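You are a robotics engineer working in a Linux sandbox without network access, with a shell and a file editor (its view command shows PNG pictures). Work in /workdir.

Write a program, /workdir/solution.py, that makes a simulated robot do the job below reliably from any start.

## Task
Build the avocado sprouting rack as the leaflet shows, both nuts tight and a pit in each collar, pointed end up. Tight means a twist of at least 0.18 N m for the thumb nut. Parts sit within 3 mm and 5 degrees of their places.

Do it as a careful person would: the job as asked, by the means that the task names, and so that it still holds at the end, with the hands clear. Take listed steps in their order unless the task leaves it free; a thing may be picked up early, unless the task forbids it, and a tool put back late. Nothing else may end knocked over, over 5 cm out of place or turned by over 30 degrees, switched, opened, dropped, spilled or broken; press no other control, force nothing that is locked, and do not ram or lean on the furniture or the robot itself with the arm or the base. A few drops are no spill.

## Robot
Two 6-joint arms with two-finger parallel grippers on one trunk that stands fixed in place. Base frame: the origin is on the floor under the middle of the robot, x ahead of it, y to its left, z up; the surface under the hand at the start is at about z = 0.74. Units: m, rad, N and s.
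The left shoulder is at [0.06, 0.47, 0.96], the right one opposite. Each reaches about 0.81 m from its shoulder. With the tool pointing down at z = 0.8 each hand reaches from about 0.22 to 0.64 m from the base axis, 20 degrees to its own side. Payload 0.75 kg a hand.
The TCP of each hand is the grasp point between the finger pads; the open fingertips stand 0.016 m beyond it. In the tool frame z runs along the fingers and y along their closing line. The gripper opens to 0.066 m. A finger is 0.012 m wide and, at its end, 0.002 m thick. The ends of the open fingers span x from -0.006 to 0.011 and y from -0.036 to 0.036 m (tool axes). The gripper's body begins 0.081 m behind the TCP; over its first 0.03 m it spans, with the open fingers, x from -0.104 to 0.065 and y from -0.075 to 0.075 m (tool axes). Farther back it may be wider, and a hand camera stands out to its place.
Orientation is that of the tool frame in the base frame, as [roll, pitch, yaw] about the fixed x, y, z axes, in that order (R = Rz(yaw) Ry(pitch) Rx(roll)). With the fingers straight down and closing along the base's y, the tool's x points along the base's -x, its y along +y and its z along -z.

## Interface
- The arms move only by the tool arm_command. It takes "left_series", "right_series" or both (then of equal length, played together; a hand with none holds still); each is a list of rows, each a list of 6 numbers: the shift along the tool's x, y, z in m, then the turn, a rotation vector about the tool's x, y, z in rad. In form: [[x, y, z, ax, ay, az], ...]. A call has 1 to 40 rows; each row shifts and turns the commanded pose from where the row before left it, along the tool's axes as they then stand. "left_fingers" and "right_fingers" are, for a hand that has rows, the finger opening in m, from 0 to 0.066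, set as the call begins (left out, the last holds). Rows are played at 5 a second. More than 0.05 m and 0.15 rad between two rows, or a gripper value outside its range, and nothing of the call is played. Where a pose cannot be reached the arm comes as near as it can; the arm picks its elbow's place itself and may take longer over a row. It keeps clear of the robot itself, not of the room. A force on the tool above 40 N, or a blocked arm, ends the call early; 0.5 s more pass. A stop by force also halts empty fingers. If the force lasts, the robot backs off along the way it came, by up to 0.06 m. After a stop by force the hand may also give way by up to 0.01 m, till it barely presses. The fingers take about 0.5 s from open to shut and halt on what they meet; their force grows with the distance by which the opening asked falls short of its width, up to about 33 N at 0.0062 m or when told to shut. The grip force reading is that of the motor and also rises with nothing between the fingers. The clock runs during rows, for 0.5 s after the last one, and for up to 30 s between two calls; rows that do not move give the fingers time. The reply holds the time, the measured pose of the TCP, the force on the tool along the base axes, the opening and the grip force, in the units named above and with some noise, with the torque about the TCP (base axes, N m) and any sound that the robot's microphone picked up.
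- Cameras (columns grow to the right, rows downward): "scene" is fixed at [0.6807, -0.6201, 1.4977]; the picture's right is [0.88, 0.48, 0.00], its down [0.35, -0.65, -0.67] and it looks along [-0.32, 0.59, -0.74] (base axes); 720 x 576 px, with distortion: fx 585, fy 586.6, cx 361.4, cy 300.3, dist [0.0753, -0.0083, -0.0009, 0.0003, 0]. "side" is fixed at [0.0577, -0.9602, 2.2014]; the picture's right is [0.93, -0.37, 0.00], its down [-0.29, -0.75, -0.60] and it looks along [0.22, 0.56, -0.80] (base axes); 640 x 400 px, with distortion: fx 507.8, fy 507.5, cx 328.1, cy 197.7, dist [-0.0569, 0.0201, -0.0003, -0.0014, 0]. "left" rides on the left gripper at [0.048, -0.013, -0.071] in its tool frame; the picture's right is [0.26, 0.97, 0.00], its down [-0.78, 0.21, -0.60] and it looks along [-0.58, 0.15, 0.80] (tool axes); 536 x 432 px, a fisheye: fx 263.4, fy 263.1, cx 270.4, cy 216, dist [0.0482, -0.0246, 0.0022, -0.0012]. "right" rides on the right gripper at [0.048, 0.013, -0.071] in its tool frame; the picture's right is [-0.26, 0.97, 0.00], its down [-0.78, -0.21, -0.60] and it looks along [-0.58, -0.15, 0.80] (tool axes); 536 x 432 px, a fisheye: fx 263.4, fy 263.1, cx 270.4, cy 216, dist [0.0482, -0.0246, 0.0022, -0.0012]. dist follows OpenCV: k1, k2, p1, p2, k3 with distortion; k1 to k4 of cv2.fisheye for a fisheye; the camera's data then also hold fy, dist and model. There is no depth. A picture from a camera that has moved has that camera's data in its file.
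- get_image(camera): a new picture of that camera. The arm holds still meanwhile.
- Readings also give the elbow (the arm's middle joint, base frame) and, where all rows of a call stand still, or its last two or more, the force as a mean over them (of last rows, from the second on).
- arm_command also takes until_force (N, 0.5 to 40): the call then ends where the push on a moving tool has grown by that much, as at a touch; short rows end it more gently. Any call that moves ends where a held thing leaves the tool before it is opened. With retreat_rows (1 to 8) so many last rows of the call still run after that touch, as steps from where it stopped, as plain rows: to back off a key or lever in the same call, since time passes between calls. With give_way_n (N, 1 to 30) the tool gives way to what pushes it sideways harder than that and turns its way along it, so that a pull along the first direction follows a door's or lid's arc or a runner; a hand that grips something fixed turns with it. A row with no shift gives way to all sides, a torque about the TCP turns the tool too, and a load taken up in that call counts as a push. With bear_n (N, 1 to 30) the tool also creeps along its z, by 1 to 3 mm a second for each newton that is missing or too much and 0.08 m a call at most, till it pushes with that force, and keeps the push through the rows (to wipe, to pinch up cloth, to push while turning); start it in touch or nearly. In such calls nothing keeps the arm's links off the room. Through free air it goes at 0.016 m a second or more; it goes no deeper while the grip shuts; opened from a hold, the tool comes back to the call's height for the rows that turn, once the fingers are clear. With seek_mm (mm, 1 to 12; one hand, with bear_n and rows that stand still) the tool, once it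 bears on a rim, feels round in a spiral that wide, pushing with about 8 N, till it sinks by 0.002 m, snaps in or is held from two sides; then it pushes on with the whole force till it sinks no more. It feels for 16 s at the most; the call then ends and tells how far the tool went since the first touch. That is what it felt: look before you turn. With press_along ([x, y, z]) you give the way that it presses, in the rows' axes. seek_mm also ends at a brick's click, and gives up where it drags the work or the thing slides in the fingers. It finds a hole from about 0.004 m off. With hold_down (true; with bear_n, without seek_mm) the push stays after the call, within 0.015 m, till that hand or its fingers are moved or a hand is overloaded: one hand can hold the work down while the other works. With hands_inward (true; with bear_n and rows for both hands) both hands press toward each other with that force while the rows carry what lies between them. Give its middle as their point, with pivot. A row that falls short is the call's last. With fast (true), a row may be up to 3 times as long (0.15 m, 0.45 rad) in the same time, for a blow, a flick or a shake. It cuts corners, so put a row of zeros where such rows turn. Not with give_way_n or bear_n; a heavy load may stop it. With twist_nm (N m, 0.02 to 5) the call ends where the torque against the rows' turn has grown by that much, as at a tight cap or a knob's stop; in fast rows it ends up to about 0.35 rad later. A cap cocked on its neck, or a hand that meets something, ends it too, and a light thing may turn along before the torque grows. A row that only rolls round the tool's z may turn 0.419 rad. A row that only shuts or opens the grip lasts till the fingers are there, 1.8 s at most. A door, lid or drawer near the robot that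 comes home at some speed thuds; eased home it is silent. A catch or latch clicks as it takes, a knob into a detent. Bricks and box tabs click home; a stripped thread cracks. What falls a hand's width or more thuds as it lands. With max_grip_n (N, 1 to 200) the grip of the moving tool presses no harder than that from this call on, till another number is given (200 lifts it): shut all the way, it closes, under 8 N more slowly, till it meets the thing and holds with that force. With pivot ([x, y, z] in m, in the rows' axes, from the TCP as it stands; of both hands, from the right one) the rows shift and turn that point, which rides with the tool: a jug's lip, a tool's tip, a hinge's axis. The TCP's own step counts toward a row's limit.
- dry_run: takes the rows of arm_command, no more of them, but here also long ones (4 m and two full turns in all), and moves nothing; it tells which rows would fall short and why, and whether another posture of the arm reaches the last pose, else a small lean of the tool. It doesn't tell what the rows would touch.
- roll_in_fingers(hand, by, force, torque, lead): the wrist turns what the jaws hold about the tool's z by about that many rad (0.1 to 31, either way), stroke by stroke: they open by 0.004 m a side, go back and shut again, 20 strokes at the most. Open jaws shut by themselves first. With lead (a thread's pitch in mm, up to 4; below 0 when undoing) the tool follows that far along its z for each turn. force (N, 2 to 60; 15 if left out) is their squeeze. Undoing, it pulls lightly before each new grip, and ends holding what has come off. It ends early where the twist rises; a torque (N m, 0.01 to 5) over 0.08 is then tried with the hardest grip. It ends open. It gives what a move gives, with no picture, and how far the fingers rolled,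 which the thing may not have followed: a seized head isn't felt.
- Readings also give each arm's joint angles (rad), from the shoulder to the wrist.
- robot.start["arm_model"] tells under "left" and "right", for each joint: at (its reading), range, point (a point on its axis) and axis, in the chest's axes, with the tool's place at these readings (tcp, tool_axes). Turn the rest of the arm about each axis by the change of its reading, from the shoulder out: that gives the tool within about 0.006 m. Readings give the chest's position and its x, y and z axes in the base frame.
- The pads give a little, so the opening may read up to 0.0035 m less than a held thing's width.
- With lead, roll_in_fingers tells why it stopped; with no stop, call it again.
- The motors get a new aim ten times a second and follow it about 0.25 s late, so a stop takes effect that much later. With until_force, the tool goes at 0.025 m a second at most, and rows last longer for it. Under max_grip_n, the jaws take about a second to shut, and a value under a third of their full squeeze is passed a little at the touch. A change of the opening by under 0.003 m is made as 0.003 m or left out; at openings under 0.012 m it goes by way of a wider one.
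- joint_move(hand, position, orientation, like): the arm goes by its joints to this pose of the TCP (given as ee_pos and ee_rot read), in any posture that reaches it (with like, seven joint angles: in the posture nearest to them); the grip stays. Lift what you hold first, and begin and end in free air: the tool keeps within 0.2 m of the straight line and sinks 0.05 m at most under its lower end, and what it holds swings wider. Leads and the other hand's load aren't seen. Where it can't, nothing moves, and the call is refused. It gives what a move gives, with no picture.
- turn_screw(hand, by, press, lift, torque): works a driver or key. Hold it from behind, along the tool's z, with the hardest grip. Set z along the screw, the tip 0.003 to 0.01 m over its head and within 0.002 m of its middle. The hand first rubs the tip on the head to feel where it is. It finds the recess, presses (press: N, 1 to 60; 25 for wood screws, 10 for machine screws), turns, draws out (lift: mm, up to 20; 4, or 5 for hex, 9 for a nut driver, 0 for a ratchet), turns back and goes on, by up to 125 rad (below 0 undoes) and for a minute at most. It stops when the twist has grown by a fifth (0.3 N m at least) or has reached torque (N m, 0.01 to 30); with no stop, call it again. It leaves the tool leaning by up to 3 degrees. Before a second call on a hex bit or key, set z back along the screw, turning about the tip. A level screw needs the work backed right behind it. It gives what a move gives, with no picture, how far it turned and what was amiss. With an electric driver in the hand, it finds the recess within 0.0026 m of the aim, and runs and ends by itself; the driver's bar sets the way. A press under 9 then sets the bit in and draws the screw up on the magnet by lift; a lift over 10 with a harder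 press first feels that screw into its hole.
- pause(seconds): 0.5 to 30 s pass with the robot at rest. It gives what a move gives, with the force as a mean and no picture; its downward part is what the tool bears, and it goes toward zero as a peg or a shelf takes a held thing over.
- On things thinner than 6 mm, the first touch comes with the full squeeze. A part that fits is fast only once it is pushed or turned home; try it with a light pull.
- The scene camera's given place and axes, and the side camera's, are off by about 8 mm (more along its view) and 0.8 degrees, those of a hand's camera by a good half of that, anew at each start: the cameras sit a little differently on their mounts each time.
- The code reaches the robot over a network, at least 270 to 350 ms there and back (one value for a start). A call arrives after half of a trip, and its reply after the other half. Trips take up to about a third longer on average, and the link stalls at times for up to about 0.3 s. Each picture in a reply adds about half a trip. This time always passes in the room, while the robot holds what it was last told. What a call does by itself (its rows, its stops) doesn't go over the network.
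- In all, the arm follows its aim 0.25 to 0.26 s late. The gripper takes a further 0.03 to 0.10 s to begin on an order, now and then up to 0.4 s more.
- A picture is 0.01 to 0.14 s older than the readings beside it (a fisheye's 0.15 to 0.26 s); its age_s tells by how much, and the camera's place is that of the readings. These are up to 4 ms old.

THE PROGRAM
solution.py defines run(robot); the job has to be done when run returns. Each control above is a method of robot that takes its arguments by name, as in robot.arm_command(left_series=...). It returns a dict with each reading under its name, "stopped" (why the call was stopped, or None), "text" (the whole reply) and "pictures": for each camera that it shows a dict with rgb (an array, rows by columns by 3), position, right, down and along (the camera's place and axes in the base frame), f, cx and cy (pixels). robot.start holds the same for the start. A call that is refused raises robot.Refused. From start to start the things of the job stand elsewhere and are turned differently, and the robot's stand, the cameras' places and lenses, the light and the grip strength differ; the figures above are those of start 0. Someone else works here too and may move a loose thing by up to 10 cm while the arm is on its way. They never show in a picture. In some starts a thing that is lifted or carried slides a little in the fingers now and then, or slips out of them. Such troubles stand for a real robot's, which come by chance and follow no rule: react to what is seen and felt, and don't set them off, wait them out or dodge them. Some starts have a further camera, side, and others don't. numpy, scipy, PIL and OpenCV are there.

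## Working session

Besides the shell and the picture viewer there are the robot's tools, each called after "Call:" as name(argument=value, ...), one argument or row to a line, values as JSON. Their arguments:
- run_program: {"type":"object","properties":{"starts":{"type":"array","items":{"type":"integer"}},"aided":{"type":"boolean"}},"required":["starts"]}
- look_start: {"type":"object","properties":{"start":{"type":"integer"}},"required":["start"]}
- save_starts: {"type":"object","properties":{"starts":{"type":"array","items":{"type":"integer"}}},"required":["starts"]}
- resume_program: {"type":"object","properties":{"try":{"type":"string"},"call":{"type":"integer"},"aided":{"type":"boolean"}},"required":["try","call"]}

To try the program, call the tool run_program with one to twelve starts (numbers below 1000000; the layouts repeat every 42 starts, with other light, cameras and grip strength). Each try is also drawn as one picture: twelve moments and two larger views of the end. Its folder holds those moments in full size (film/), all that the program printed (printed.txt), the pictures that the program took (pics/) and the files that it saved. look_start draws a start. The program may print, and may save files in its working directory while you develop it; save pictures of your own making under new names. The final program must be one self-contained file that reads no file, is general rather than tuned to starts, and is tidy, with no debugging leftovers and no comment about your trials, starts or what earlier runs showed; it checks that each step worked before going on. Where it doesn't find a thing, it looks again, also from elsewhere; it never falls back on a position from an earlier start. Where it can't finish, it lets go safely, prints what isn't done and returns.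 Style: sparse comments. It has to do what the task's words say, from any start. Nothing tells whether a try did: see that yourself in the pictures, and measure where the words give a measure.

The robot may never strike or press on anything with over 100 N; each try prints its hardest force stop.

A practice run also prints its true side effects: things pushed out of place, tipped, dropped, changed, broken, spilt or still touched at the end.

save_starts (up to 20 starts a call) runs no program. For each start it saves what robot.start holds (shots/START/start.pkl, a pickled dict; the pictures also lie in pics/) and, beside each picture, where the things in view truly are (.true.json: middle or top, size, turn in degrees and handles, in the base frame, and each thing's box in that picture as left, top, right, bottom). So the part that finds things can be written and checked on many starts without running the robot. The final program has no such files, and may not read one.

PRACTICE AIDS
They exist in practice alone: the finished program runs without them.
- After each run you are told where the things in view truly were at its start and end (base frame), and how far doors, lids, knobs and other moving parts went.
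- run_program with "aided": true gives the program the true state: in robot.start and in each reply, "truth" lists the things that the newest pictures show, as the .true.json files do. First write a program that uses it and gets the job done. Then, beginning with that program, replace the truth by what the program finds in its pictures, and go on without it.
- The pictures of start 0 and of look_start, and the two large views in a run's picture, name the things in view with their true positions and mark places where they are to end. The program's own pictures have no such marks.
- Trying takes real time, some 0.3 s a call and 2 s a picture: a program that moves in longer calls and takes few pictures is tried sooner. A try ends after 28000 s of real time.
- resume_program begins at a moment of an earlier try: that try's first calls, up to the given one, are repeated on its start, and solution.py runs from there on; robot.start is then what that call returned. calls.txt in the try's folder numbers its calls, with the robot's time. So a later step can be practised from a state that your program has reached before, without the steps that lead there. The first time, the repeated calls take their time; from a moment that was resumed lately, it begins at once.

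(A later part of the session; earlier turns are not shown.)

```bash
cd /workdir; cat src/k_job.py
```

```text
# ---------------------------------------------------------------- the job

# Tool poses (x, y towards the own side, z, heading, tilt) from which each hand surveys the table.
SURVEY = [(0.33, 0.17, 1.0, 0, 0), (0.33, 0.36, 0.98, 0, 0), (0.4, 0.42, 0.97, 50, 15), (0.52, 0.36, 0.98, -40, 10),
          (0.52, 0.25, 0.97, 10, 30), (0.4, 0.22, 0.96, 90, 0), (0.42, 0.1, 0.96, 120, 5), (0.45, 0.02, 0.95, 50, 35),
          (0.36, 0.0, 0.95, 10, 20), (0.34, 0.08, 0.95, -45, 0), (0.3, 0.2, 0.95, -90, 0), (0.3, 0.3, 0.95, -20, 25),
          (0.3, 0.28, 1.05, 40, -20), (0.45, 0.33, 0.95, 150, 0), (0.4, 0.15, 0.94, 70, 40), (0.34, 0.33, 1.0, 30, 0)]
TIGHT = 0.28
STEPS, TROUBLES = 150, 25


def lookouts(hand, swing=0):
    return [within_reach(hand, tool_pose([x, -SIDE[hand] * y, z], SIDE[hand] * (heading + swing) * DEG, tilt * DEG))
            for x, y, z, heading, tilt in SURVEY]


def ring(pose, radius, z=0.0):
    a = np.arange(8) * np.pi / 4
    return pose @ np.c_[radius * np.cos(a), radius * np.sin(a), np.full(8, z)]


class Job:
    def __init__(self, robot):
        self.rig, self.scene = Rig(robot), Scene()
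        self.arms, self.planner, self.seats = self.rig.arms, Planner(self.scene), leaflet(self.scene.base)
        self.focus, self.stop, self.troubles = np.array([0.45, 0, TABLE]), None, 0

    def other(self, arm):
        return self.arms[OTHER[arm.hand]]

    def is_loose(self, thing):
        return thing in self.scene.things and thing not in self.scene.rack and all(arm.held is not thing for arm in self.arms.values())

    def travel(self, arm, goal):
        try:
            path = self.planner.route(arm, goal, self.other(arm).limbs)[1]
        except NoWay:
            self.planner.tried.append(goal)
            raise
        arm.follow(path, fingers=None if arm.held else OPEN)

    def park(self, arm):
        home = tool_pose([0.3, -0.38 * SIDE[arm.hand], 1.02], 0)
        if not arm.held and norm(home.minus(arm.pose)) > 0.03:
            self.travel(arm, home)

    # ------------------------------------------------------------ looking

    def look(self, arm):
        return View(self.rig.picture(arm.hand), arm)

    def tour(self, arm, poses):
        views = []
        self.park(self.other(arm))
        for pose in poses:
            with contextlib.suppress(NoWay):
                self.travel(arm, pose)
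                views.append(self.look(arm))
        return views

    def survey(self):
        """Calibrates the arms and finds all parts, looking from other angles while some are missing."""
        views = []
        for arm in self.arms.values():
            arm.move(tool_pose([*arm.pose.p[:2], max(1.02, arm.pose.p[2])], 0))
        for swing in (0, -25, 25):
            latest = [view for hand, arm in self.arms.items() for view in self.tour(arm, lookouts(hand, swing + 5 * self.troubles))]
            views += latest
            landmarks = Calibration(views, {hand: arm.errors for hand, arm in self.arms.items()}).points
            for hand, arm in self.arms.items():
                own = [view for view in views if view.hand == hand]
                arm.white = table_colour(own)
                for view in own:
                    view.white = arm.white
            self.scene.discover(latest, FAIR if swing else SURE)
            if not self.scene.lost:
                break
        if self.scene.base in self.scene.lost:
            raise Failed("the base is missing")
        self.scene.map(views, landmarks)

    def look_again(self):
        """Checks the parts round the place of a trouble, and searches ever farther for those that are gone."""
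        def remoteness(option):
            offset = (option[1] @ option[0].errors.mount).inv @ self.focus
            return norm(offset) + 0.4 * norm(unit(offset) - unit(np.array([0, -0.3, 1])))

        scene, views, swing = self.scene, [], (self.troubles % 3 - 1) * 20
        options = sorted(((arm, pose) for arm in self.arms.values() if not arm.held for pose in lookouts(arm.hand, swing)), key=remoteness)
        for batch, least in ((options[:5], SURE), (options[5:12], SURE), (options[12:], FAIR)):
            for arm in self.arms.values():
                poses = [pose for owner, pose in batch if owner is arm]
                views += self.tour(arm, poses) if poses else []
            scene.review(scene.of("base"), views)
            scene.discover(views, least, ["base"])
            if scene.of("base"):
                tops = [t for t in scene.things if t.kind in PARTS and (self.is_loose(t) or t.seat and not scene.bears(t))]
                scene.review([t for t in tops if norm((t.middle - self.focus)[:2]) < 0.15], views)
                scene.discover(views, least)
            if not scene.lost:
                break

    def measure(self, arm, stop, watcher=None):
        """Finds how the held part sits in the fingers and where its seat is; False where the part is not made out."""
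        if not arm.holding:
            raise Slipped(f"the {name(arm.held.kind)} has left the fingers")
        views = [self.look(a) for a in (arm, watcher) if a]
        thing, tool = arm.held, arm.errors.tool(views[0].q)
        thing.pose = tool @ arm.hold.inv
        slides = ((1.5, 0.1 if thing.shape is PIT else 2), (4, 5), (9, 12))
        roots = [spread([shift, 0.6, shift], np.minimum(angle, [0.8, 90, 0.8]), tool.R, thing.pose.p - tool @ PAD) for shift, angle in slides]
        found = self.scene.locate(thing, roots, views, stop.supports)
        arm.hold = thing.pose.inv @ tool
        for support in stop.supports:
            if support.gone or self.scene.astray:
                raise Missing(support)
        return found

    def watch(self, arm, seat, goal):
        """Brings the free hand to where it sees the part go in, if there is such a place."""
        thing, watcher, depth, place = arm.held, self.other(arm), seat.fit.depth * MM, seat.pose
        others = [Thing("hand", gripper(66), goal(z)) for z in (depth + 0.005, 0, 0.04, 0.08)] + arm.limbs
        eyes = [goal(depth) @ arm.errors.mount.p]
        if thing.shape is RAIL:
            place, eyes = place @ Pose([-np.sign(arm.hold.p[0] + SIDE[arm.hand] * MM) * SOCKETS[1] * MM, 0, 0]), []
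        points = np.vstack([ring(place, min(thing.shape.box[1, 1], 0.02), depth + z) for z in (2 * MM, 0.02)])
        with contextlib.suppress(NoWay):
            watcher.follow(self.planner.viewpoint(watcher, points, [thing, *seat.supports], others, eyes, 15 if thing.shape is PIT else 30))
            return watcher

    def inspect(self, seat):
        """Looks at a pit along both diagonals of the rack, where no other pit is behind it."""
        pit, views, self.focus = seat.thing, [], seat.pose.p
        for arm in sorted(self.arms.values(), key=lambda arm: norm(arm.pose.p - self.focus))[::-1]:
            self.park(self.other(arm))
            across = seat.pose @ [1, SIDE[arm.hand], 0]
            arm.follow(self.planner.viewpoint(arm, ring(seat.pose, 0.015, 0.025), [pit], self.other(arm).limbs, [across], 15))
            views.append(self.look(arm))
        self.scene.review([other for other in self.scene.of("pit") if other.seat and other is not pit], views)
        found = self.scene.locate(pit, let_go(pit, True), views, seat.supports)
        report('  inspected', pit, seat)  # dev
        if not (found and seat.holds(pit)):
            seat.clear()
            raise Missing(pit)

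    # ------------------------------------------------------------ taking and setting down

    def reach(self, arm, thing, hold):
        """Brings the open fingers down round a part."""
        self.focus, tool = thing.pose.p, thing.pose @ hold
        above = thing.hull[:, 2].max() + 0.022 - (tool @ TIP)[2]
        self.park(self.other(arm))
        self.travel(arm, within_reach(arm.hand, tool.shifted(UP * above)))
        roots = [standing(thing, scale) for scale in ((1,) if thing.seat else (1, 3))]
        if not self.scene.locate(thing, roots, [self.look(arm)]) and (thing.gone or not thing.seat):
            raise Missing(thing)
        tool = thing.pose @ hold
        close = within_reach(arm.hand, tool.shifted(UP * (above - 0.015)))
        arm.move(close, 0.01, fingers=opening(span(thing.shape, hold)))
        arm.settle(close, 2 * MM, tries=3)
        arm.move(tool.shifted(UP * 2 * MM), 0.008)
        arm.settle(tool.shifted(UP * MM), 0.9 * MM, tries=5)

    def grip(self, arm, thing, hold, force):
        arm.fingers(0, 6, max_grip_n=force)
        say('    shut', arm.width, arm.reading('grip_force'))  # dev
        if abs(arm.width - span(thing.shape, hold)) > 5 * MM:
            raise Missing(thing)

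    def pick(self, arm, thing, hold):
        self.reach(arm, thing, hold)
        self.grip(arm, thing, hold, GRIPS[thing.shape].force)
        off = (arm.pose.inv @ (thing.pose @ hold @ PAD))[1]
        arm.held, arm.hold, self.stop = thing, thing.pose.inv @ arm.pose @ Pose([0, off, 0]), None
        self.lift(arm)

    def lift(self, arm):
        """Draws the held part straight up till it is free."""
        heights = np.arange(0.025, 0.11, 0.01)
        free = (z for z in heights if self.scene.clearance(arm.held.hull + UP * z, without=[arm.held]) > 4 * MM)
        arm.rise(next(free, heights[0]), 0.005)

    def deliver(self, arm, stops):
        """Sets the held part down at the best of the stops, and looks how it has come to stand."""
        thing, planned = arm.held, arm.hold
        cost, stop, turned = self.planner.delivery(arm.hand, thing, planned, stops)
        if stop is None:
            raise Failed(f"the {name(thing.kind)} cannot be set down as it is held")
        say(f'  deliver {thing.kind} by {arm.hand} to', (stop.pose.p / MM).round(), f'cost {cost:.1f}', 'seat' if stop.supports else f'spot lean {stop.pose.lean / DEG:.0f}')  # dev

        def goal(height):
            return (stop.pose @ turned @ arm.hold).shifted(UP * height)

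        self.focus, self.stop = stop.pose.p, stop
        stop.tries += 1
        self.park(self.other(arm))
        self.travel(arm, within_reach(arm.hand, goal(max(stop.fit.depth * MM + 0.012, 0.036 * bool(stop.supports)))))
        watcher = self.watch(arm, stop, goal) if stop.supports else None
        if not self.measure(arm, stop, watcher) and stop.supports:
            raise Missing(thing)
        if norm(arm.hold.minus(planned) * ([1] * 3 + [0.08] * 3)) > 0.011:
            say('   slid', arm.hold.minus(planned))  # dev
            return
        if thing.shape is PIT and stop.supports:
            self.bed(arm, stop, goal, watcher)
            self.release(arm)
            stop.take(thing)
            return
        self.insert(arm, stop, goal, watcher)
        self.release(arm)
        thing.pose = (stop.pose @ turned).shifted((thing.pose.p - stop.pose.p) * [1, 1, 0] * (not stop.supports))
        found = self.scene.locate(thing, let_go(thing, stop.supports), [self.look(a) for a in (arm, watcher) if a], stop.supports)
        report('  placed', thing, stop)  # dev
        if not found:
            raise Missing(thing)

    def align(self, arm, seat, goal, height, watcher, feet):
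        """Holds a part just over its seat, and looks at both."""
        arm.move(goal(height), 0.005)
        arm.settle(goal(height), 2 * seat.fit.aim * MM, arm.hold.inv @ feet, 3)
        self.measure(arm, seat, watcher)

    def bed(self, arm, seat, goal, watcher):
        """Lowers a pit into its collar, and wriggles it down while it rides high; else it would roll askew when let go."""
        foot = np.zeros((1, 3))
        self.align(arm, seat, goal, 7 * MM, watcher, foot)
        arm.settle(goal(3 * MM), seat.fit.aim * MM, arm.hold.inv @ foot)
        arm.move(goal(0), 0.003, free=False)
        for force in (3, 4, 6, 8):
            if (arm.held.pose.p - seat.pose.p)[2] > 0.9 * MM:
                arm.press(force, 0.14 * np.sin(np.r_[0, 0, np.linspace(0, 4 * np.pi, 21), 0]))

    def insert(self, arm, stop, goal, watcher):
        """Lowers the held part; where it catches, lifts it a little, looks, and aims anew."""
        thing, depth, aim = arm.held, stop.fit.depth * MM, stop.fit.aim * MM
        feet, level = np.array([[x * MM, 0, 0] for x in (SOCKETS if thing.shape is RAIL else [0])]), depth
        for attempt in range(6):
            if stop.supports:
                self.align(arm, stop, goal, level + 5 * MM, watcher, feet)
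            astray = rot_z(2.4 * (attempt + 4 * self.troubles))[:, 0] * aim * (attempt > 1)
            arm.settle(goal(level + 3 * MM).shifted(astray), aim, arm.hold.inv @ feet)
            self.sink(arm, goal(0).shifted(astray), level)
            if not stop.supports:
                return
            self.measure(arm, stop, watcher)
            gap = (stop.pose.inv @ (thing.pose @ feet))[:, 2].max()
            say('    gap', ((thing.pose @ feet - stop.pose @ feet) / MM).round(1).ravel())  # dev
            if gap < (2.3 + 0.15 * attempt) * MM:
                return
            level = depth if gap > depth - 4 * MM else gap
        raise Failed(f"the {name(thing.kind)} does not go in")

    def sink(self, arm, bottom, level):
        """Goes down by steps, till the part meets something."""
        calm = arm.reading("contact_force")[2]
        steps = sorted({h for h in (level - 5 * MM, level - 11 * MM, level - 17 * MM, min(level - 5 * MM, 6 * MM)) if h > 3 * MM})
        for height in steps[::-1] + [-2.5 * MM, -4.5 * MM]:
            arm.move(bottom.shifted(UP * height), 0.003, free=False)
            left, push = arm.pose @ PAD - bottom @ PAD, arm.reading("contact_force")[2] - calm
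            say(f'    sunk to {height / MM:.0f}:', (left / MM).round(1), round(push, 1), arm.reading('contact_force'))  # dev
            if push > 5 or left[2] < 0.3 * MM:
                break
        arm.relax()

    def release(self, arm):
        thing, arm.held = arm.held, None
        arm.fingers(opening(arm.width))
        self.leave(arm, thing)

    def leave(self, arm, thing):
        arm.rise(thing.hull[:, 2].max() + 0.01 - (arm.pose @ TIP)[2], 0.008)
        arm.rise(0.012, fingers=OPEN)

    def tighten(self, seat):
        """Runs a nut down with a light grip that slips at the end, then twists it tight with a hard one."""
        nut = seat.thing
        hand, hold, headings = self.planner.stroke(nut)
        say(f'tighten by {hand} tilt {180 - hold.lean / DEG:.0f} arc {len(headings) * 5 - 5}')  # dev
        arm, first, arc = self.arms[hand], headings[0], headings[0] - headings[-1]
        pace, snug, twist, unseen = 0.3 if hold.lean > 3.1 else 0.15, False, TIGHT, 0

        def tools(start, end, step, sink=0.0):
            shares = np.linspace(0, 1, 2 + int(abs(end - start) / step))[1:]
            return [upright(nut.pose.p - UP * sink * share, start + (end - start) * share) @ hold for share in shares]

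        self.reach(arm, nut, upright((0, 0, 0), first - seat.pose.yaw) @ hold)
        for _ in range(int(9 * 2 * np.pi / arc) + 12):
            hard = snug or seat.run > THREAD + PITCH
            self.grip(arm, nut, hold, 200 if hard else GRIPS[NUT].force)
            angle, calm = min(arc, 0.8) if hard else arc, arm.reading("torque")[2]
            path = tools(first, first - angle, 0.03 if hard else pace, 0.6 * MM + PITCH * angle / (2 * np.pi))
            try:
                arm.trace(path, free=False, fast=not hard, twist_nm=twist if hard else 0.13)
                tight = snug = hard and arm.reading("torque")[2] - calm > TIGHT
                twist = max(twist - 0.02 * hard, 0.21)
            except Twisted:
                tight, snug = hard, True
            except Slipped:
                tight, snug, unseen = False, False, np.pi
            say('    stroke', hard, tight, arm.reading('torque'), arm.reading('contact_force'), ((arm.pose.inv @ (nut.pose @ hold @ PAD) - PAD) / MM).round(1))  # dev
            arm.fingers(NUT_OPENING)
            arm.rest()
            turned = wrap(first - arc / 2 - (arm.pose @ hold.inv).yaw) + arc / 2
            views = [self.look(arm)] if tight else []
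            arm.trace(tools(first - turned, first, pace), fast=True)
            seat.run, unseen = seat.run + PITCH * turned / (2 * np.pi), unseen + turned
            nut.pose = Pose([*nut.pose.p[:2], seat.pose.p[2]], nut.pose.R)
            if snug or unseen > 3:
                self.scene.locate(nut, [spread([1, 1, 1.5 if tight else 0.2], 0.3)], [self.look(arm)] + views)
                say('    height', ((seat.pose.inv @ nut.pose.p) / MM).round(1), round(seat.run / MM, 1))  # dev
                seat.take(nut)
                unseen = 0
            seat.finished = tight and seat.run > THREAD - 2 * MM
            if seat.finished:
                break
            arm.settle(upright(nut.pose.p, first) @ hold, 1.5 * MM, PAD[None], 3)
        self.leave(arm, nut)
        if not seat.finished:
            raise Failed("the nut does not get tight")

    def straighten(self, seat):
        """Sets a pit anew if it leans."""
        self.inspect(seat)
        seat.finished = seat.lean(seat.thing) < np.interp(seat.tries, [2, 7], [3.3, 4.6])
        if not seat.finished:
            seat.clear()
            self.fetch(seat)

    # ------------------------------------------------------------ the whole job

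    def fetch(self, seat):
        thing, hand, hold, stops = self.planner.plan(list(filter(self.is_loose, self.scene.of(seat.kind))), seat)
        self.pick(self.arms[hand], thing, hold)
        self.deliver(self.arms[hand], stops)

    def first_open(self):
        """The first seat whose step is not done, after noting the parts that have come to sit in theirs."""
        for seat in self.seats:
            for thing in self.scene.of(seat.kind):
                if not seat.thing and self.is_loose(thing) and seat.holds(thing):
                    seat.take(thing)
            if not seat.done:
                return seat

    def set_down(self, arm, due=None):
        """Gets rid of what a hand still holds: into its seat if that is due, but after two tries onto the table."""
        seat = next(seat for seat in self.seats if seat.kind == arm.held.kind and not seat.thing)
        self.deliver(arm, self.planner.onward(arm, seat, seat is due and seat.tries % 3 != 2))

    def advance(self):
        """Takes the job one leg further; False where it is done."""
        checkpoint(self)  # dev
        if self.scene.bare is None:
            self.survey()
            return True
        if self.scene.base in self.scene.lost:
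            raise Missing(self.scene.base)
        seat, holder = self.first_open(), next((arm for arm in self.arms.values() if arm.held), None)
        if holder:
            self.set_down(holder, seat)
        elif seat and not seat.thing:
            self.fetch(seat)
        elif seat:
            (self.tighten if seat.kind == "nut" else self.straighten)(seat)
        return bool(holder or seat)

    def free(self, arm):
        """Gets a hand out of touch after a trouble, and notes what it has lost."""
        thing, scene = arm.held, self.scene
        arm.rest()
        if thing:
            arm.fingers(0, 5)
            if not arm.holding:
                floor = self.focus[2] if norm((thing.pose.p - self.focus)[:2]) < 0.015 else scene.table
                arm.held, thing.pose = None, thing.pose.shifted(UP * (floor - thing.hull[:, 2].min()))
                self.focus = thing.pose.p
                scene.lose(thing)
            elif self.stop in self.seats and self.stop.holds(thing, 0.7):
                self.release(arm)
            else:
                self.lift(arm)
        points, room = arm.bulk()
        if arm.held or scene.clearance(arm.pose @ points, room) < 0.012:
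            if not arm.held:
                arm.fingers(arm.width + 0.012 * (0.004 < arm.width and arm.reading("grip_force") > 5))
            arm.rise(max(scene.table + 0.2 - arm.pose.p[2], 0.02), 0.01)

    def recover(self, trouble):
        scene = self.scene
        self.planner.tried += [arm.pose for arm in self.arms.values()]
        for arm in self.arms.values():
            self.free(arm)
        if scene.bare is not None:
            if isinstance(trouble, Missing) and self.is_loose(trouble.thing):
                scene.lose(trouble.thing)
            if not self.seats[2].thing and self.stop in self.seats:
                scene.lose(scene.base)
            self.look_again()

    def build(self):
        trouble = None
        for _ in range(STEPS):
            try:
                if trouble:
                    self.recover(trouble)
                    trouble = None
                if not self.advance():
                    return
            except Failed as failure:
                trouble, self.troubles = failure, self.troubles + 1
                print(f"Trouble: {trouble}.")
                say('TROUBLE', trouble)  # dev
                if self.troubles == TROUBLES:
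                    return

    def wind_up(self):
        """Lets go of everything, draws the hands back, and tells what is not done."""
        for arm in self.arms.values():
            with contextlib.suppress(Failed):
                self.free(arm)
            for _ in range(3):
                with contextlib.suppress(Failed):
                    if arm.held:
                        self.set_down(arm)
        for arm in [*self.arms.values()] * 2:
            with contextlib.suppress(Failed):
                self.park(arm)
        faults = {"nut": "tight", "pit": "upright"}
        left = [f"a {name(seat.kind)} is not {faults[seat.kind] if seat.thing else 'in its place'}" for seat in self.seats if not seat.done]
        print(f"Not done: {'; '.join(left)}." if left else "The rack is built.")


def run(robot):
    job = Job(robot)
    try:
        job.build()
    finally:
        job.wind_up()
```

```bash
cd /workdir; cat src/j_plan.py src/i_scene.py
```

```text
# ---------------------------------------------------------------- planning

REACH = 0.595
PAD = np.array([3.2, 0, 10.7]) * MM
NEVER = 1e3
NUT_OPENING = 0.042

Grip = collections.namedtuple("Grip", "height force ways")
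GRIPS = {POST: Grip(42, 200, 4), RAIL: Grip(9.5, 200, 1), NUT: Grip(15, 15, 24), VASE: Grip(96, 15, 24),
         COLLAR: Grip(17, 15, 24), PIT: Grip(22, 15, 24)}


def holds(shape, more=False):
    """Tool poses in a part's frame, one of each kind that its symmetry tells apart; more serve in tight places or after a fall."""
    height, tilts = GRIPS[shape].height * MM, (0, 10, 20, 25, 30, 35, 40, 45, 50)
    if shape is RAIL:
        places = itertools.product((-146, -66, 0, 66, 146), (-90, 90), np.arange(0, 51, 2.5) if more else tilts)
        return [tool_pose([x * MM, 0, height], heading * DEG, tilt * DEG) @ Pose(-PAD) for x, heading, tilt in places]
    ways = [tool_pose(UP * height, 0, tilt * DEG) @ Pose(-PAD) for tilt in tilts]
    if more:
        middle, back, skews = (BALL, 5.5 * MM, (0, -25, 25)) if shape is PIT else (UP * shape.inside[:, 2].mean(), 0, (0,))
        for skew, sign, tilt in itertools.product(skews, (1, -1), (15, 30, 40, 45, 50, 70, 90, 110, 130, 135, 140, 165)):
            ways.append(Pose(middle, turn([skew * DEG, 0, 0])) @ tool_pose(0 * UP, 0, sign * tilt * DEG) @ Pose(-PAD - UP * back))
    return ways


def span(shape, hold):
    """A part's width between the pads."""
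    across = np.arange(-33, 33.1, 0.5) * MM
    distance = shape.distance(hold @ (PAD + across[:, None] * [0, 1, 0]), holes=shape is RAIL)
    return np.ptp(across[distance < max(distance.min(), 0) + 0.3 * MM])


def opening(width):
    return min(round(width / MM) + 16, 66) * MM


def strain(hand, pose):
    """The cost of an arm's posture: stretched, near a joint's end, or with a straight wrist."""
    q = inverse(hand, pose)
    reach = norm(pose.p - pose.R[:, 2] * HAND - shoulder(hand))
    if q is None or reach > REACH:
        return NEVER
    room = min(*(q - Q_LOW), *(Q_HIGH - q))
    return NEVER if room < 0 else (max(reach - 0.56, 0) / 0.025) ** 2 + (max(0.4 - room, 0) / 0.23) ** 2 + 0.04 * q[5] ** 2


def forearm(hand, q):
    return Thing("arm", LIMB, Pose(chain(hand, q)[1][2], rot_z(q[0]) @ rot_y(q[1] + q[2])))


def within_reach(hand, pose):
    """The pose, drawn towards the shoulder as far as the arm's length asks."""
    wrist = pose.p - pose.R[:, 2] * HAND - shoulder(hand)
    beyond = norm(wrist[:2]) - np.sqrt(max((REACH + 2 * MM) ** 2 - wrist[2] ** 2, 0))
    return pose.shifted(-unit(wrist * [1, 1, 0]) * max(beyond, 0))


class Planner:
    def __init__(self, scene):
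        self.scene, self.tried = scene, []

    def effort(self, hand, pose):
        """The cost of a pose: its strain, and its likeness to poses that ended in trouble."""
        likenesses = (np.exp(-(norm(pose.p - t.p) / 0.06) ** 2 - (3 - (pose.R * t.R).sum()) / 0.1) for t in self.tried)
        return strain(hand, pose) + sum(likenesses)

    def best_turn(self, hand, thing, pose, hold, lift):
        """The cheapest of the turns about its axis with which a hold reaches a part at a pose, and its cost."""
        turns = [upright((0, 0, 0), a) for a in np.linspace(0, 2 * np.pi, GRIPS[thing.shape].ways, endpoint=False)]
        tools = [pose @ turned @ hold for turned in turns]
        costs = [max(self.effort(hand, tool), strain(hand, tool.shifted(UP * lift))) + ((np.pi - tool.lean) / 0.6) ** 2
                 + (tool.R[2, 1] / 0.15) ** 2 if tool.lean > 2.1 else NEVER for tool in tools]
        best = (NEVER, None)
        for i in np.argsort(costs):
            if costs[i] >= min(best[0], 20):
                break
            bulk = gripper(round(opening(span(thing.shape, hold)) / MM))
            gap = self.scene.clearance(tools[i] @ bulk.points, bulk.room, [thing])
            if gap > 1.2 * MM:
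                best = min(best, (costs[i] + 3 * (max(0.012 - gap, 0) / 0.008) ** 2, turns[i]), key=lambda b: b[0])
        return best

    def delivery(self, hand, thing, hold, stops):
        """The cost of the best stop for a part that is held so, the stop, and the part's turn there."""
        best = (NEVER, None, None)
        for onward, stop in sorted(stops, key=lambda s: s[0]):
            if onward < best[0]:
                cost, turned = self.best_turn(hand, thing, stop.pose, hold, stop.fit.depth * MM + 0.012)
                lopsided = (norm(hold @ PAD * [1, 1, 0]) / 0.08) ** 2 * bool(stop.supports)
                best = min(best, (cost + lopsided + onward, stop, turned), key=lambda b: b[0])
        return best

    def ways(self, thing, stops, more):
        """Each hand and hold with the cost of the way on, the cheapest first."""
        ways = [(self.delivery(hand, thing, hold, stops)[0], hand, hold) for hand in SIDE for hold in holds(thing.shape, more)]
        return sorted(ways, key=lambda way: way[0])

    def pick(self, thing, pose, ways):
        """The cost of the best way from a pose on, its hand, and the hand's pose in the part's frame."""
        best = (NEVER, None, None)
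        for onward, hand, hold in ways:
            if onward < best[0]:
                cost, turned = self.best_turn(hand, thing, pose, hold, 0.025)
                best = min(best, (cost + onward, hand, turned and turned @ hold), key=lambda b: b[0])
        return best

    def stops(self, thing, seat, more):
        """The seat, and places to stand a part or to lay it down on the way, each with the cost of the way on."""
        stops = [(0, seat)]
        stages = [([seat.pose.R], 4, more and thing.shape is RAIL)] + [(on_side(30), 2, True)] * (more and thing.shape is not RAIL)
        for turns, count, odd in stages:
            ways = self.ways(thing, stops, odd)
            spots = [spot for R in turns for spot in self.scene.spots(thing, R, count)]
            stops += [stop for stop in ((4 + self.pick(thing, spot.pose, ways)[0], spot) for spot in spots) if stop[0] < NEVER]
        return stops

    def plan(self, things, seat):
        """Which of some parts to take to a seat, the hand and its hold, and the stops on the way."""
        things = sorted(things, key=lambda thing: norm(thing.pose.p - seat.pose.p))
        in_the_way = [thing for thing in things if thing.shape.distance(seat.pose.inv @ thing.hull, holes=False).min() < 2 * MM]
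        for more, thing in itertools.product((False, True), in_the_way or things):
            if more or thing.pose.lean < 0.35:
                stops = self.stops(thing, seat, more)
                cost, hand, hold = self.pick(thing, thing.pose, self.ways(thing, stops, more))
                if hand:
                    say(f'pick {thing.kind} by {hand} cost {cost:.1f} tilt {180 - hold.lean / DEG:.0f} heading {(thing.pose @ hold).yaw / DEG % 360 - 180:.0f} lean {thing.pose.lean / DEG:.0f}')  # dev
                    return thing, hand, hold, stops
        raise Failed(f"no hand can bring a {name(seat.kind)} to its place" if things else f"a {name(seat.kind)} is missing")

    def onward(self, arm, seat, direct):
        """Stops that a hand can get to with what it holds; at worst places to put it down as it hangs."""
        for more in (False, True):
            stops = self.stops(arm.held, seat, more)[not direct:]
            if self.delivery(arm.hand, arm.held, arm.hold, stops)[1]:
                return stops
        spots = [spot for a in range(0, 360, 45) for spot in self.scene.spots(arm.held, rot_z(a * DEG) @ arm.held.pose.R, 3)]
        drop = max(arm.held.hull[:, 2].min() - (arm.pose @ arm.body.shape.points)[:, 2].min() + 4 * MM, 0)
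        return [(0, Spot(spot.pose.shifted(UP * drop))) for spot in spots]

    def stroke(self, nut):
        """The hand that can turn a nut farthest at a time, its hold, and the headings of one clockwise stroke."""
        best, bulk = (0, None), gripper(round(NUT_OPENING / MM))
        for hand, hold in itertools.product(SIDE, holds(NUT)):
            def free(heading):
                tool = upright(nut.pose.p, heading) @ hold
                return strain(hand, tool) < 2.5 and self.scene.clearance(tool @ bulk.points, bulk.room, [nut]) > 2 * MM

            ahead, steps = np.arctan2(*(nut.pose.p - shoulder(hand))[1::-1]), np.arange(0, 135, 5) * DEG
            headings = [*itertools.takewhile(free, ahead + steps)][::-1] + [*itertools.takewhile(free, ahead - steps)][1:]
            best = max(best, (len(headings) * hold.lean ** 3, hand, hold, headings), key=lambda b: b[0])
        if best[1] is None or len(best[3]) < 6:
            raise Failed("no hand can turn the nut")
        return best[1:]

    def route(self, arm, goal, others):
        """Joint angles that lead out, up, across and in to a pose, and by how much they fall short of the room wanted."""
        points, room = arm.bulk()

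        def gap(q):
            at = np.vstack([arm.errors.tool(q) @ points, forearm(arm.hand, q).pose @ LIMB.points[::5]])
            return self.scene.clearance(at, np.r_[room, np.zeros(len(at) - len(room))], [arm.held], others)

        @functools.cache
        def leg(pose, level, way):
            aside = (0 * UP, -0.08 * pose.R[:, 2], 0.12 * unit((shoulder(arm.hand) - pose.p) * [1, 1, 0]))[way]
            out = pose.shifted(aside)
            rise = max(self.scene.table + level - (out @ points)[:, 2].min(), 0)
            poses = [pose.shifted(aside * share) for share in np.linspace(0, 1, 5 * bool(way), endpoint=False)]
            poses += [out.shifted(UP * z) for z in np.linspace(0, rise, 1 + int(rise / 0.02 + 0.9))]
            path = [arm.errors.joints(within_reach(arm.hand, p), None) for p in poses]
            if any(q is None for q in path) or abs(np.diff(path, axis=0)).max(initial=0) > 1:
                return NEVER, path
            gaps = np.array([gap(q) for q in path])
            wanted = np.minimum(0.016, gaps[0] + 3 * MM * np.arange(len(path))) - 2 * MM
            return (wanted - gaps).max() + (NEVER if gaps.min() < min(gaps[0] - MM, MM) else 0), path

        start, best = arm.pose, (0.012, None)
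        near = norm(goal.p - start.p) < 0.03 and norm(goal.minus(start)[3:]) < 0.2
        ways = [(0, 0)] if arm.held else sorted(itertools.product(range(3), repeat=2), key=sum)
        for (out, into), level in itertools.product(ways, (0, 0.135, 0.16, 0.19, 0.22, 0.26, 0.1, 0.07)[0 if near else 1:]):
            (short, first), (shorter, last) = leg(start, level, out), leg(goal, level, into)
            if max(short, shorter) < best[0]:
                first = [arm.q] + first[1:]
                across = np.linspace(first[-1], last[-1], 2 + int(abs(first[-1] - last[-1]) @ [12, 9, 7, 4, 4, 4]))[1:-1]
                short = max(short, shorter, *((0.004 if near else 0.014) - gap(q) for q in across))
                best = min(best, (short, [*first[1:], *across, *last[::-1]]), key=lambda b: b[0])
                if short < best[0] + 1e-9: told = (level, out, into)  # dev
                if short < MM:
                    break
        if best[1] is None:
            raise NoWay(f"the {arm.hand} hand finds no free way")
        say(f'    route {arm.hand} level {told[0]} slack {-best[0] / MM:.0f} rows {len(best[1])} ways {told[1:]}')  # dev
        return best

    def viewpoint(self, arm, points, subjects=(), others=(), eyes=(), slope=30):
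        """The way to where a hand camera sees points from close by, and across the lines from other eyes."""
        mount, centre, options = arm.errors.mount, points.mean(0), []
        for dip, droop in itertools.product((15, 30, 45, 60), (-15, 0, 15)):
            level = tool_pose((0, 0, 0), 0, (54 - dip + droop) * DEG).R
            aim = np.arctan2(*(level @ mount.R[:, 2])[1::-1])
            for bearing, distance in itertools.product(np.arange(0, 360, 20) * DEG, (0.15, 0.18, 0.22, 0.28)):
                sight, R = rot_z(bearing) @ rot_y(dip * DEG)[:, 0], rot_z(bearing - aim) @ level
                pose = Pose(centre - distance * sight - R @ mount.p, R)
                alike = sum((sight @ unit(centre - eye)) ** 2 for eye in eyes)
                cost = self.effort(arm.hand, pose) + distance / 0.05 + ((dip - slope) / 20) ** 2 + abs(droop) / 40 + 4 * alike
                options.append((cost, pose))
        best, bulk = (NEVER, None), gripper(66)
        blocks = [thing for thing in self.scene.things if thing not in subjects] + list(others[:1])
        for cost, pose in sorted(options, key=lambda o: o[0]):
            if cost >= best[0]:
                break
            if self.scene.clearance(pose @ bulk.points, bulk.room, also=others) > 0.018:
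                cost += 10 * np.any([thing.hides(points, pose @ mount.p) for thing in blocks], 0).mean()
                if cost < best[0]:
                    with contextlib.suppress(NoWay):
                        short, path = self.route(arm, pose, others)
                        best = min(best, (cost + max(short - MM, 0) / MM, path), key=lambda b: b[0])
        if best[1] is None:
            raise NoWay(f"the {arm.hand} hand finds no place to look from")
        return best[1]


# ---------------------------------------------------------------- the scene

PARTS = {"base": 1, "rail": 1, **dict.fromkeys(COLLARS, 1), "pit": 4, "vase": 4, "post": 2, "nut": 2}
SURE, FAIR = 0.68, 0.56
SWAY = {BASE: 0.5, RAIL: 0.5, PIT: 15}
THREAD, PITCH = 6 * MM, 1 * MM

# In mm and degrees: how deep a part goes in, how true it is aimed, its play, and how far off it may be found to sit.
Fit = collections.namedtuple("Fit", "depth aim play off lean")
FITS = {POST: Fit(15, 0.7, 0.8, 4.5, 4), RAIL: Fit(21, 0.8, 0.8, 4.5, 4), NUT: Fit(4, 0.7, 1, 4.5, 15),
        VASE: Fit(77, 0.9, 0.6, 3.2, 4), COLLAR: Fit(8, 1, 1.5, 3, 4), PIT: Fit(2, 0.6, 1, 6, 25)}


class Seat:
    """Where a part goes in the rack, as a point (in mm) of each part that bears it."""

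    def __init__(self, kind, anchors, thing=None):
        self.kind, self.anchors, self.thing = kind, anchors, thing
        self.fit = FITS.get(SHAPES[kind])
        self.tries, self.run, self.finished = 0, 0.0, False

    @property
    def supports(self):
        return [seat.thing for seat in self.anchors]

    @property
    def foot(self):
        return next(iter(self.anchors)).foot if self.anchors else self.thing

    @property
    def pose(self):
        points = [(seat.thing or seat).pose @ (np.array(point) * MM) for seat, point in self.anchors.items()]
        along = self.foot.pose.R.T @ (points[-1] - points[0])
        yaw = np.arctan2(along[1], along[0]) if norm(along) > 0.1 else 0
        return Pose(np.mean(points, 0) - UP * min(self.run, THREAD), self.foot.pose.R @ rot_z(yaw))

    @property
    def done(self):
        return self.thing is not None and (self.finished or self.kind not in ("nut", "pit"))

    def lean(self, thing):
        return (self.pose.inv @ thing.pose).lean / DEG

    def holds(self, thing, share=1.0):
        """Whether a part sits here, within a share of what is allowed; after many tries a little more will do."""
        off, share = (self.pose.inv @ thing.middle - thing.shape.box.mean(0)) / MM, share + 0.1 * max(self.tries - 2, 0)
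        height = max(off[2], 0) if thing.shape is NUT else abs(off[2])
        return max(norm(off[:2]), height) < self.fit.off * share and self.lean(thing) < self.fit.lean * share

    def take(self, thing):
        lower = (self.pose.p - thing.pose.p)[2]
        if thing.shape is NUT and abs(lower) > 2.5 * MM:
            self.run = np.clip(min(self.run, THREAD) + lower, 0, THREAD)
        if thing.shape is PIT:
            self.finished &= self.lean(thing) < 7
        else:
            thing.pose = Pose([*thing.middle[:2], self.pose.p[2]], self.pose.R)
        self.thing, thing.seat = thing, self

    def clear(self):
        self.thing.seat = None
        self.thing, self.run, self.finished = None, 0.0, False


class Spot:
    """A place on the table where a part waits for the other hand, or for a better hold."""

    supports, fit = (), Fit(0, 3, 0, 0, 0)

    def __init__(self, pose):
        self.pose, self.tries = pose, 0


def leaflet(base):
    """The rack's seats in the order of the leaflet's steps."""
    foot = Seat("base", {}, base)
    posts = [Seat("post", {foot: (x, 0, 7.3)}) for x in SOCKETS]
    rail = Seat("rail", {post: (0, 0, 75.6) for post in posts})
    nuts = [Seat("nut", {post: (0, 0, 93.1)}) for post in posts]
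    vases = [Seat("vase", {foot: (x, 0, 16.7), rail: (x, 0, -66.2)}) for x in SLOTS]
    collars = [Seat(colour, {vase: (0, 0, 102.9)}) for colour, vase in zip(COLLARS, vases)]
    pits = [Seat("pit", {collars[i]: (0, 0, 8.5)}) for i in (1, 2, 0, 3)]
    return [*posts, rail, *nuts, *vases, *collars, *pits]


def standing(thing, scale=1):
    """How far a thing that stands still may be from where it is thought to be."""
    if thing.shape is BASE:
        return spread(0.02, 0.005)
    if thing.seat:
        play, top = thing.seat.fit.play, UP * thing.shape.height
        return spread([play, play, 0.2], [0.02, 0.02, 0.3]) if thing.shape is RAIL else spread([play, play, 0.2], [0.3, 0.3, 1.5], lever=-top)
    tilt, yaw = (0.1, 0.8) if thing.shape is RAIL else (0.3, 1.5)
    return spread([2.5 * scale, 2.5 * scale, 0.7], [tilt, tilt, yaw * scale], lever=thing.pose.p - thing.middle)


def let_go(thing, seated):
    """Ever wider spreads for how far a thing may be from where it was set down."""
    lever = thing.pose.p - thing.middle
    if not seated:
        return [spread([shift, shift, 2], [0.2, 0.2, 3], lever=lever) for shift in (2, 6)]
    if thing.shape is PIT:
        return [spread(0.8, [tilt, tilt, 0.1], lever=-BALL) for tilt in (6, 15, 35)]
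    return [spread([1.5, 1.5, 2], 3, lever=lever)]


class Scene:
    """What is known about the table: its height and bare places, the parts, and whatever else stands on it."""

    def __init__(self):
        self.things, self.table, self.clutter, self.bare = [], TABLE, None, None
        self.lost = [Thing(kind, SHAPES[kind], None) for kind, count in PARTS.items() for _ in range(count)]
        self.base, self.home, self.up, self.astray = self.lost[0], None, UP, False

    @property
    def rack(self):
        return [self.base] + [thing for thing in self.things if thing.seat]

    def of(self, kind):
        return [thing for thing in self.things if thing.kind == kind]

    def bears(self, thing):
        return any(other.seat and thing in other.seat.supports for other in self.things)

    def lose(self, thing):
        say('   lost', thing.kind, (thing.pose.p / MM).round(), round(thing.support, 2), thing.seen, round(thing.tint, 2))  # dev
        if thing.seat:
            thing.seat.clear()
        if thing in self.things:
            self.things.remove(thing)
            self.lost.append(thing)

    def carry(self, change):
        for thing in self.rack:
            thing.pose = change @ thing.pose

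    def level(self, pose):
        return Pose(pose.p, turn(np.cross(UP, self.up)) @ rot_z(pose.yaw))

    def rebase(self, pose):
        """Puts the base, with all that stands in it, flat on the table at a new place."""
        self.home = self.level(pose)
        self.carry(self.home.change_from(self.base.pose))

    def tumbled(self, views):
        """Yields pits at all leans in the collars that seem to hold an unknown one."""
        for collar in (thing for thing in self.things if thing.shape is COLLAR):
            pit = Thing("pit", PIT, collar.pose.shifted(UP * 7.5 * MM))
            if not overlaps(pit, self.things) and tint(pit, views, self.things) > 0.2:
                yield pit
                for heading, lean in itertools.product(range(0, 180, 30), (35, 60, 85)):
                    R = rot_z(heading * DEG) @ rot_y(lean * DEG)
                    yield Thing("pit", PIT, Pose(pit.pose @ BALL - R @ BALL, R))

    def discover(self, views, least, kinds=PARTS):
        """Finds lost things; the farther from where one was last, the better it has to fit."""
        def merit(thing, fit):
            return fit.merit - (0.6 * min(norm(fit.middle - thing.middle), 0.2) if thing.pose else 0)

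        fallen = self.bare is not None
        for kind in kinds:
            lost = [thing for thing in self.lost if thing.kind == kind]
            if not lost:
                continue
            heights = self.table + np.array([4, 21])[:1 + (fallen and kind != "base")] * MM
            fits = find(kind, len(lost) + 3, heights, fallen, views, self.things)
            guesses = [thing for thing in lost if thing.pose] + (list(self.tumbled(views)) if fallen and kind == "pit" else [])
            fits += [fit for guess in guesses for fit in verify(guess, SWAY.get(guess.shape, 4), views, self.things)]
            fits = [fit for fit in fits if fit.tint > 0.15 and fit.hull[:, 2].min() > self.table - 0.008]
            for thing, fit in sorted(itertools.product(lost, fits), key=lambda pair: -merit(*pair)):
                if thing in self.lost and merit(thing, fit) > least and not overlaps(fit, self.things):
                    if fallen: say('   found', kind, (fit.pose.p / MM).round(), round(fit.pose.lean / DEG), round(fit.support, 2), round(fit.tint, 2), sorted((round(merit(thing, f), 2) for f in fits), reverse=True)[:6])  # dev
                    thing.support, thing.tint, thing.seen = fit.support, fit.tint, fit.seen  # dev
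                    if thing is self.base and fallen:
                        self.rebase(fit.pose)
                    else:
                        thing.pose = fit.pose
                    self.lost.remove(thing)
                    self.things.append(thing)

    def map(self, views, landmarks):
        """Takes the table's height and slope from the parts, and notes what else stands on it."""
        rows = [np.array([t.pose.p for t in self.things if t.shape is shape]).reshape(-1, 3) for shape in (COLLAR, PIT)]
        x, _, z = np.vstack([row - row.sum(0) / max(len(row), 1) for row in rows]).T
        self.up = unit(np.cross([1, 0, x @ z / (x @ x + 0.01)], self.base.pose.R[:, 0]))
        self.up, self.table = self.up * np.sign(self.up[2]), self.base.pose.p[2] - 0.3 * MM
        self.rebase(self.base.pose)
        for pit in self.of("pit"):
            pit.pose = self.level(pit.pose).shifted(pit.middle - self.level(pit.pose) @ PIT.box.mean(0))
        for a, b in itertools.combinations([post.pose.p for post in self.of("post")], 2):
            if abs(norm(b - a) - 0.08) < 4 * MM and min(a[2], b[2]) > self.table + 6 * MM:
                self.things.append(Thing("holder", HOLDER, upright((a + b) / 2, np.arctan2(*(b - a)[1::-1]))))
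        apart = np.min([t.shape.distance(t.pose.inv @ landmarks, holes=False) for t in self.things], 0) > 0.015
        high = landmarks[apart & (landmarks[:, 2] > self.table + 0.025) & (landmarks[:, 0] > 0.35)]
        self.clutter = KDTree(high[KDTree(high).query(high, 4)[0][:, -1] < 0.04])
        bare = cv2.blur(likeness("table", grid(*BENCH, self.table), views), (3, 3)) > 0.35
        self.bare = cv2.distanceTransform(np.pad(np.uint8(bare), 1), cv2.DIST_L2, 5)[1:-1, 1:-1] * CELL

    def match(self, view, pivot, start, root):
        """How the rack has to be moved to fit a view, or None; notes whether the view shows that it is elsewhere."""
        rack = Sketch([thing for thing in self.rack if thing.shape is not VASE], pivot, view, self.things)
        rack.pose = start @ rack.pose
        search(rack, [view], root)
        refine({rack: root}, [view])
        change, fits = rack.pose.change_from(Pose(pivot)), rack.support > 0.38
        say(f'      align {root[0, 0] / MM:.1f} {rack.support:.2f}/{rack.seen}', ((change @ pivot - pivot) / MM).round(1), (turn_of(change.R) / DEG).round(1), ((self.base.pose.p - self.home.p) / MM).round(1))  # dev
        self.astray = rack.seen >= 160 and not fits
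        return change if rack.seen >= 40 and fits else None

    def align(self, views, pivot):
        """Shifts the rack to where the first view shows it, and the other views till they agree."""
        for scale, trust in ((1, 0.2), (4, 1)):
            root = spread([2.5 * scale, 2.5 * scale, 1.5], [0.02, 0.02, 0.5 * scale])
            if change := self.match(views[0], pivot, self.home.change_from(self.base.pose), root):
                self.carry(change)
                self.home = self.home.plus(trust * self.base.pose.minus(self.home))
            if not self.astray:
                break
        for view in views[1:]:
            if not self.astray and (change := self.match(view, pivot, Pose(), spread(3, 0.4))):
                view.pose = change.inv @ view.pose

    def fit(self, roots, views):
        """Updates those of the things that the pictures show; seated ones are sought round their seats."""
        before, views = {thing: thing.pose for thing in roots}, [copy.copy(view) for view in views]
        for thing, root in roots.items():
            if thing.seat:
                thing.pose = thing.seat.pose
            search(thing, views, root, self.things)
        refine(roots, views, self.things)
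        for thing in roots:
            thing.tint = tint(thing, views, self.things)
        show(roots, before, views, self.things)  # dev
        for thing in roots:
            if not thing.present or thing is self.base:
                thing.pose = before[thing]

    def locate(self, thing, roots, views, supports=()):
        """Fits a thing and what bears it, over ever wider spreads till the fit is good; False where it is not there."""
        if supports or thing in self.rack:
            views = [copy.copy(view) for view in views]
            self.align(views, thing.middle)
        start, best = thing.pose, (0, None)
        for root in roots:
            thing.pose = start
            self.fit({**{support: standing(support) for support in supports}, thing: root}, views)
            if thing.present and thing.support > best[0] + 0.04:
                best = thing.support, thing.pose, thing.seen, thing.tint
            if best[0] > 0.56:
                break
        if best[1]:
            thing.support, thing.pose, thing.seen, thing.tint = best
        return bool(best[1])

    def review(self, things, views):
        """Takes things for lost that pictures ought to show and don't, and for loose where they sit askew."""
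        for thing in things:
            close, seat = [view for view in nearest(views, thing.middle, 4) if norm(view.pose.p - thing.middle) < 0.35], thing.seat
            if len(close) >= 2:
                found = self.locate(thing, let_go(thing, True) if seat else [standing(thing)], close, seat.supports if seat else ())
                if seat: report('  review', thing, seat)  # dev
                if thing.gone:
                    self.lose(thing)
                elif seat and found and seat.holds(thing, 1.25):
                    seat.take(thing)
                elif seat and found and thing.shape is not NUT:
                    seat.clear()

    def clearance(self, points, room=0, without=(), also=()):
        """The least distance, up to 4 cm, from points to anything, lost things at their last places included."""
        gap = np.minimum(points[:, 2] - self.table, 0.04)
        if self.clutter is not None:
            gap = np.minimum(gap, self.clutter.query(points, distance_upper_bound=0.06)[0] - 0.015)
        for thing in [t for t in self.things + self.lost if t.pose and t not in without] + list(also):
            local = thing.pose.inv @ points
            near = (abs(local - np.clip(local, *thing.shape.box)) < 0.04).all(1)
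            if near.any():
                gap[near] = np.minimum(gap[near], thing.shape.distance(local[near]))
        return (gap - room).min()

    def spots(self, thing, R, count):
        """Bare places for a thing that is turned so, as close as can be to both shoulders."""
        def free(place):
            foot = (outline + place) * [1, 1, 0] + UP * (self.table + 0.01)
            cells = np.clip((foot[:, :2] - BENCH[0]) / CELL + 0.5, 0, np.array(self.bare.shape) - 1).astype(int)
            return self.bare[tuple(cells.T)].min() > 0.018 and all(t.distance(foot).min() > 0.025 for t in self.things if t is not thing)

        outline, places = resting(thing.shape, R, 0 * UP) @ thing.shape.hull, grid(*BENCH, self.table)[::3, ::3][self.bare[::3, ::3] > 0.028]
        far = np.max([norm(places - shoulder(hand)) for hand in SIDE], 0)
        found = []
        for place in places[np.argsort(np.maximum(far, 0.6) + 0.2 * abs(places[:, 0] - 0.35) + 0.1 * abs(places[:, 1]))]:
            if len(found) < count and all(norm(place - other) > 0.04 for other in found) and free(place):
                found.append(place)
        return [Spot(resting(thing.shape, R, place)) for place in found]
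```

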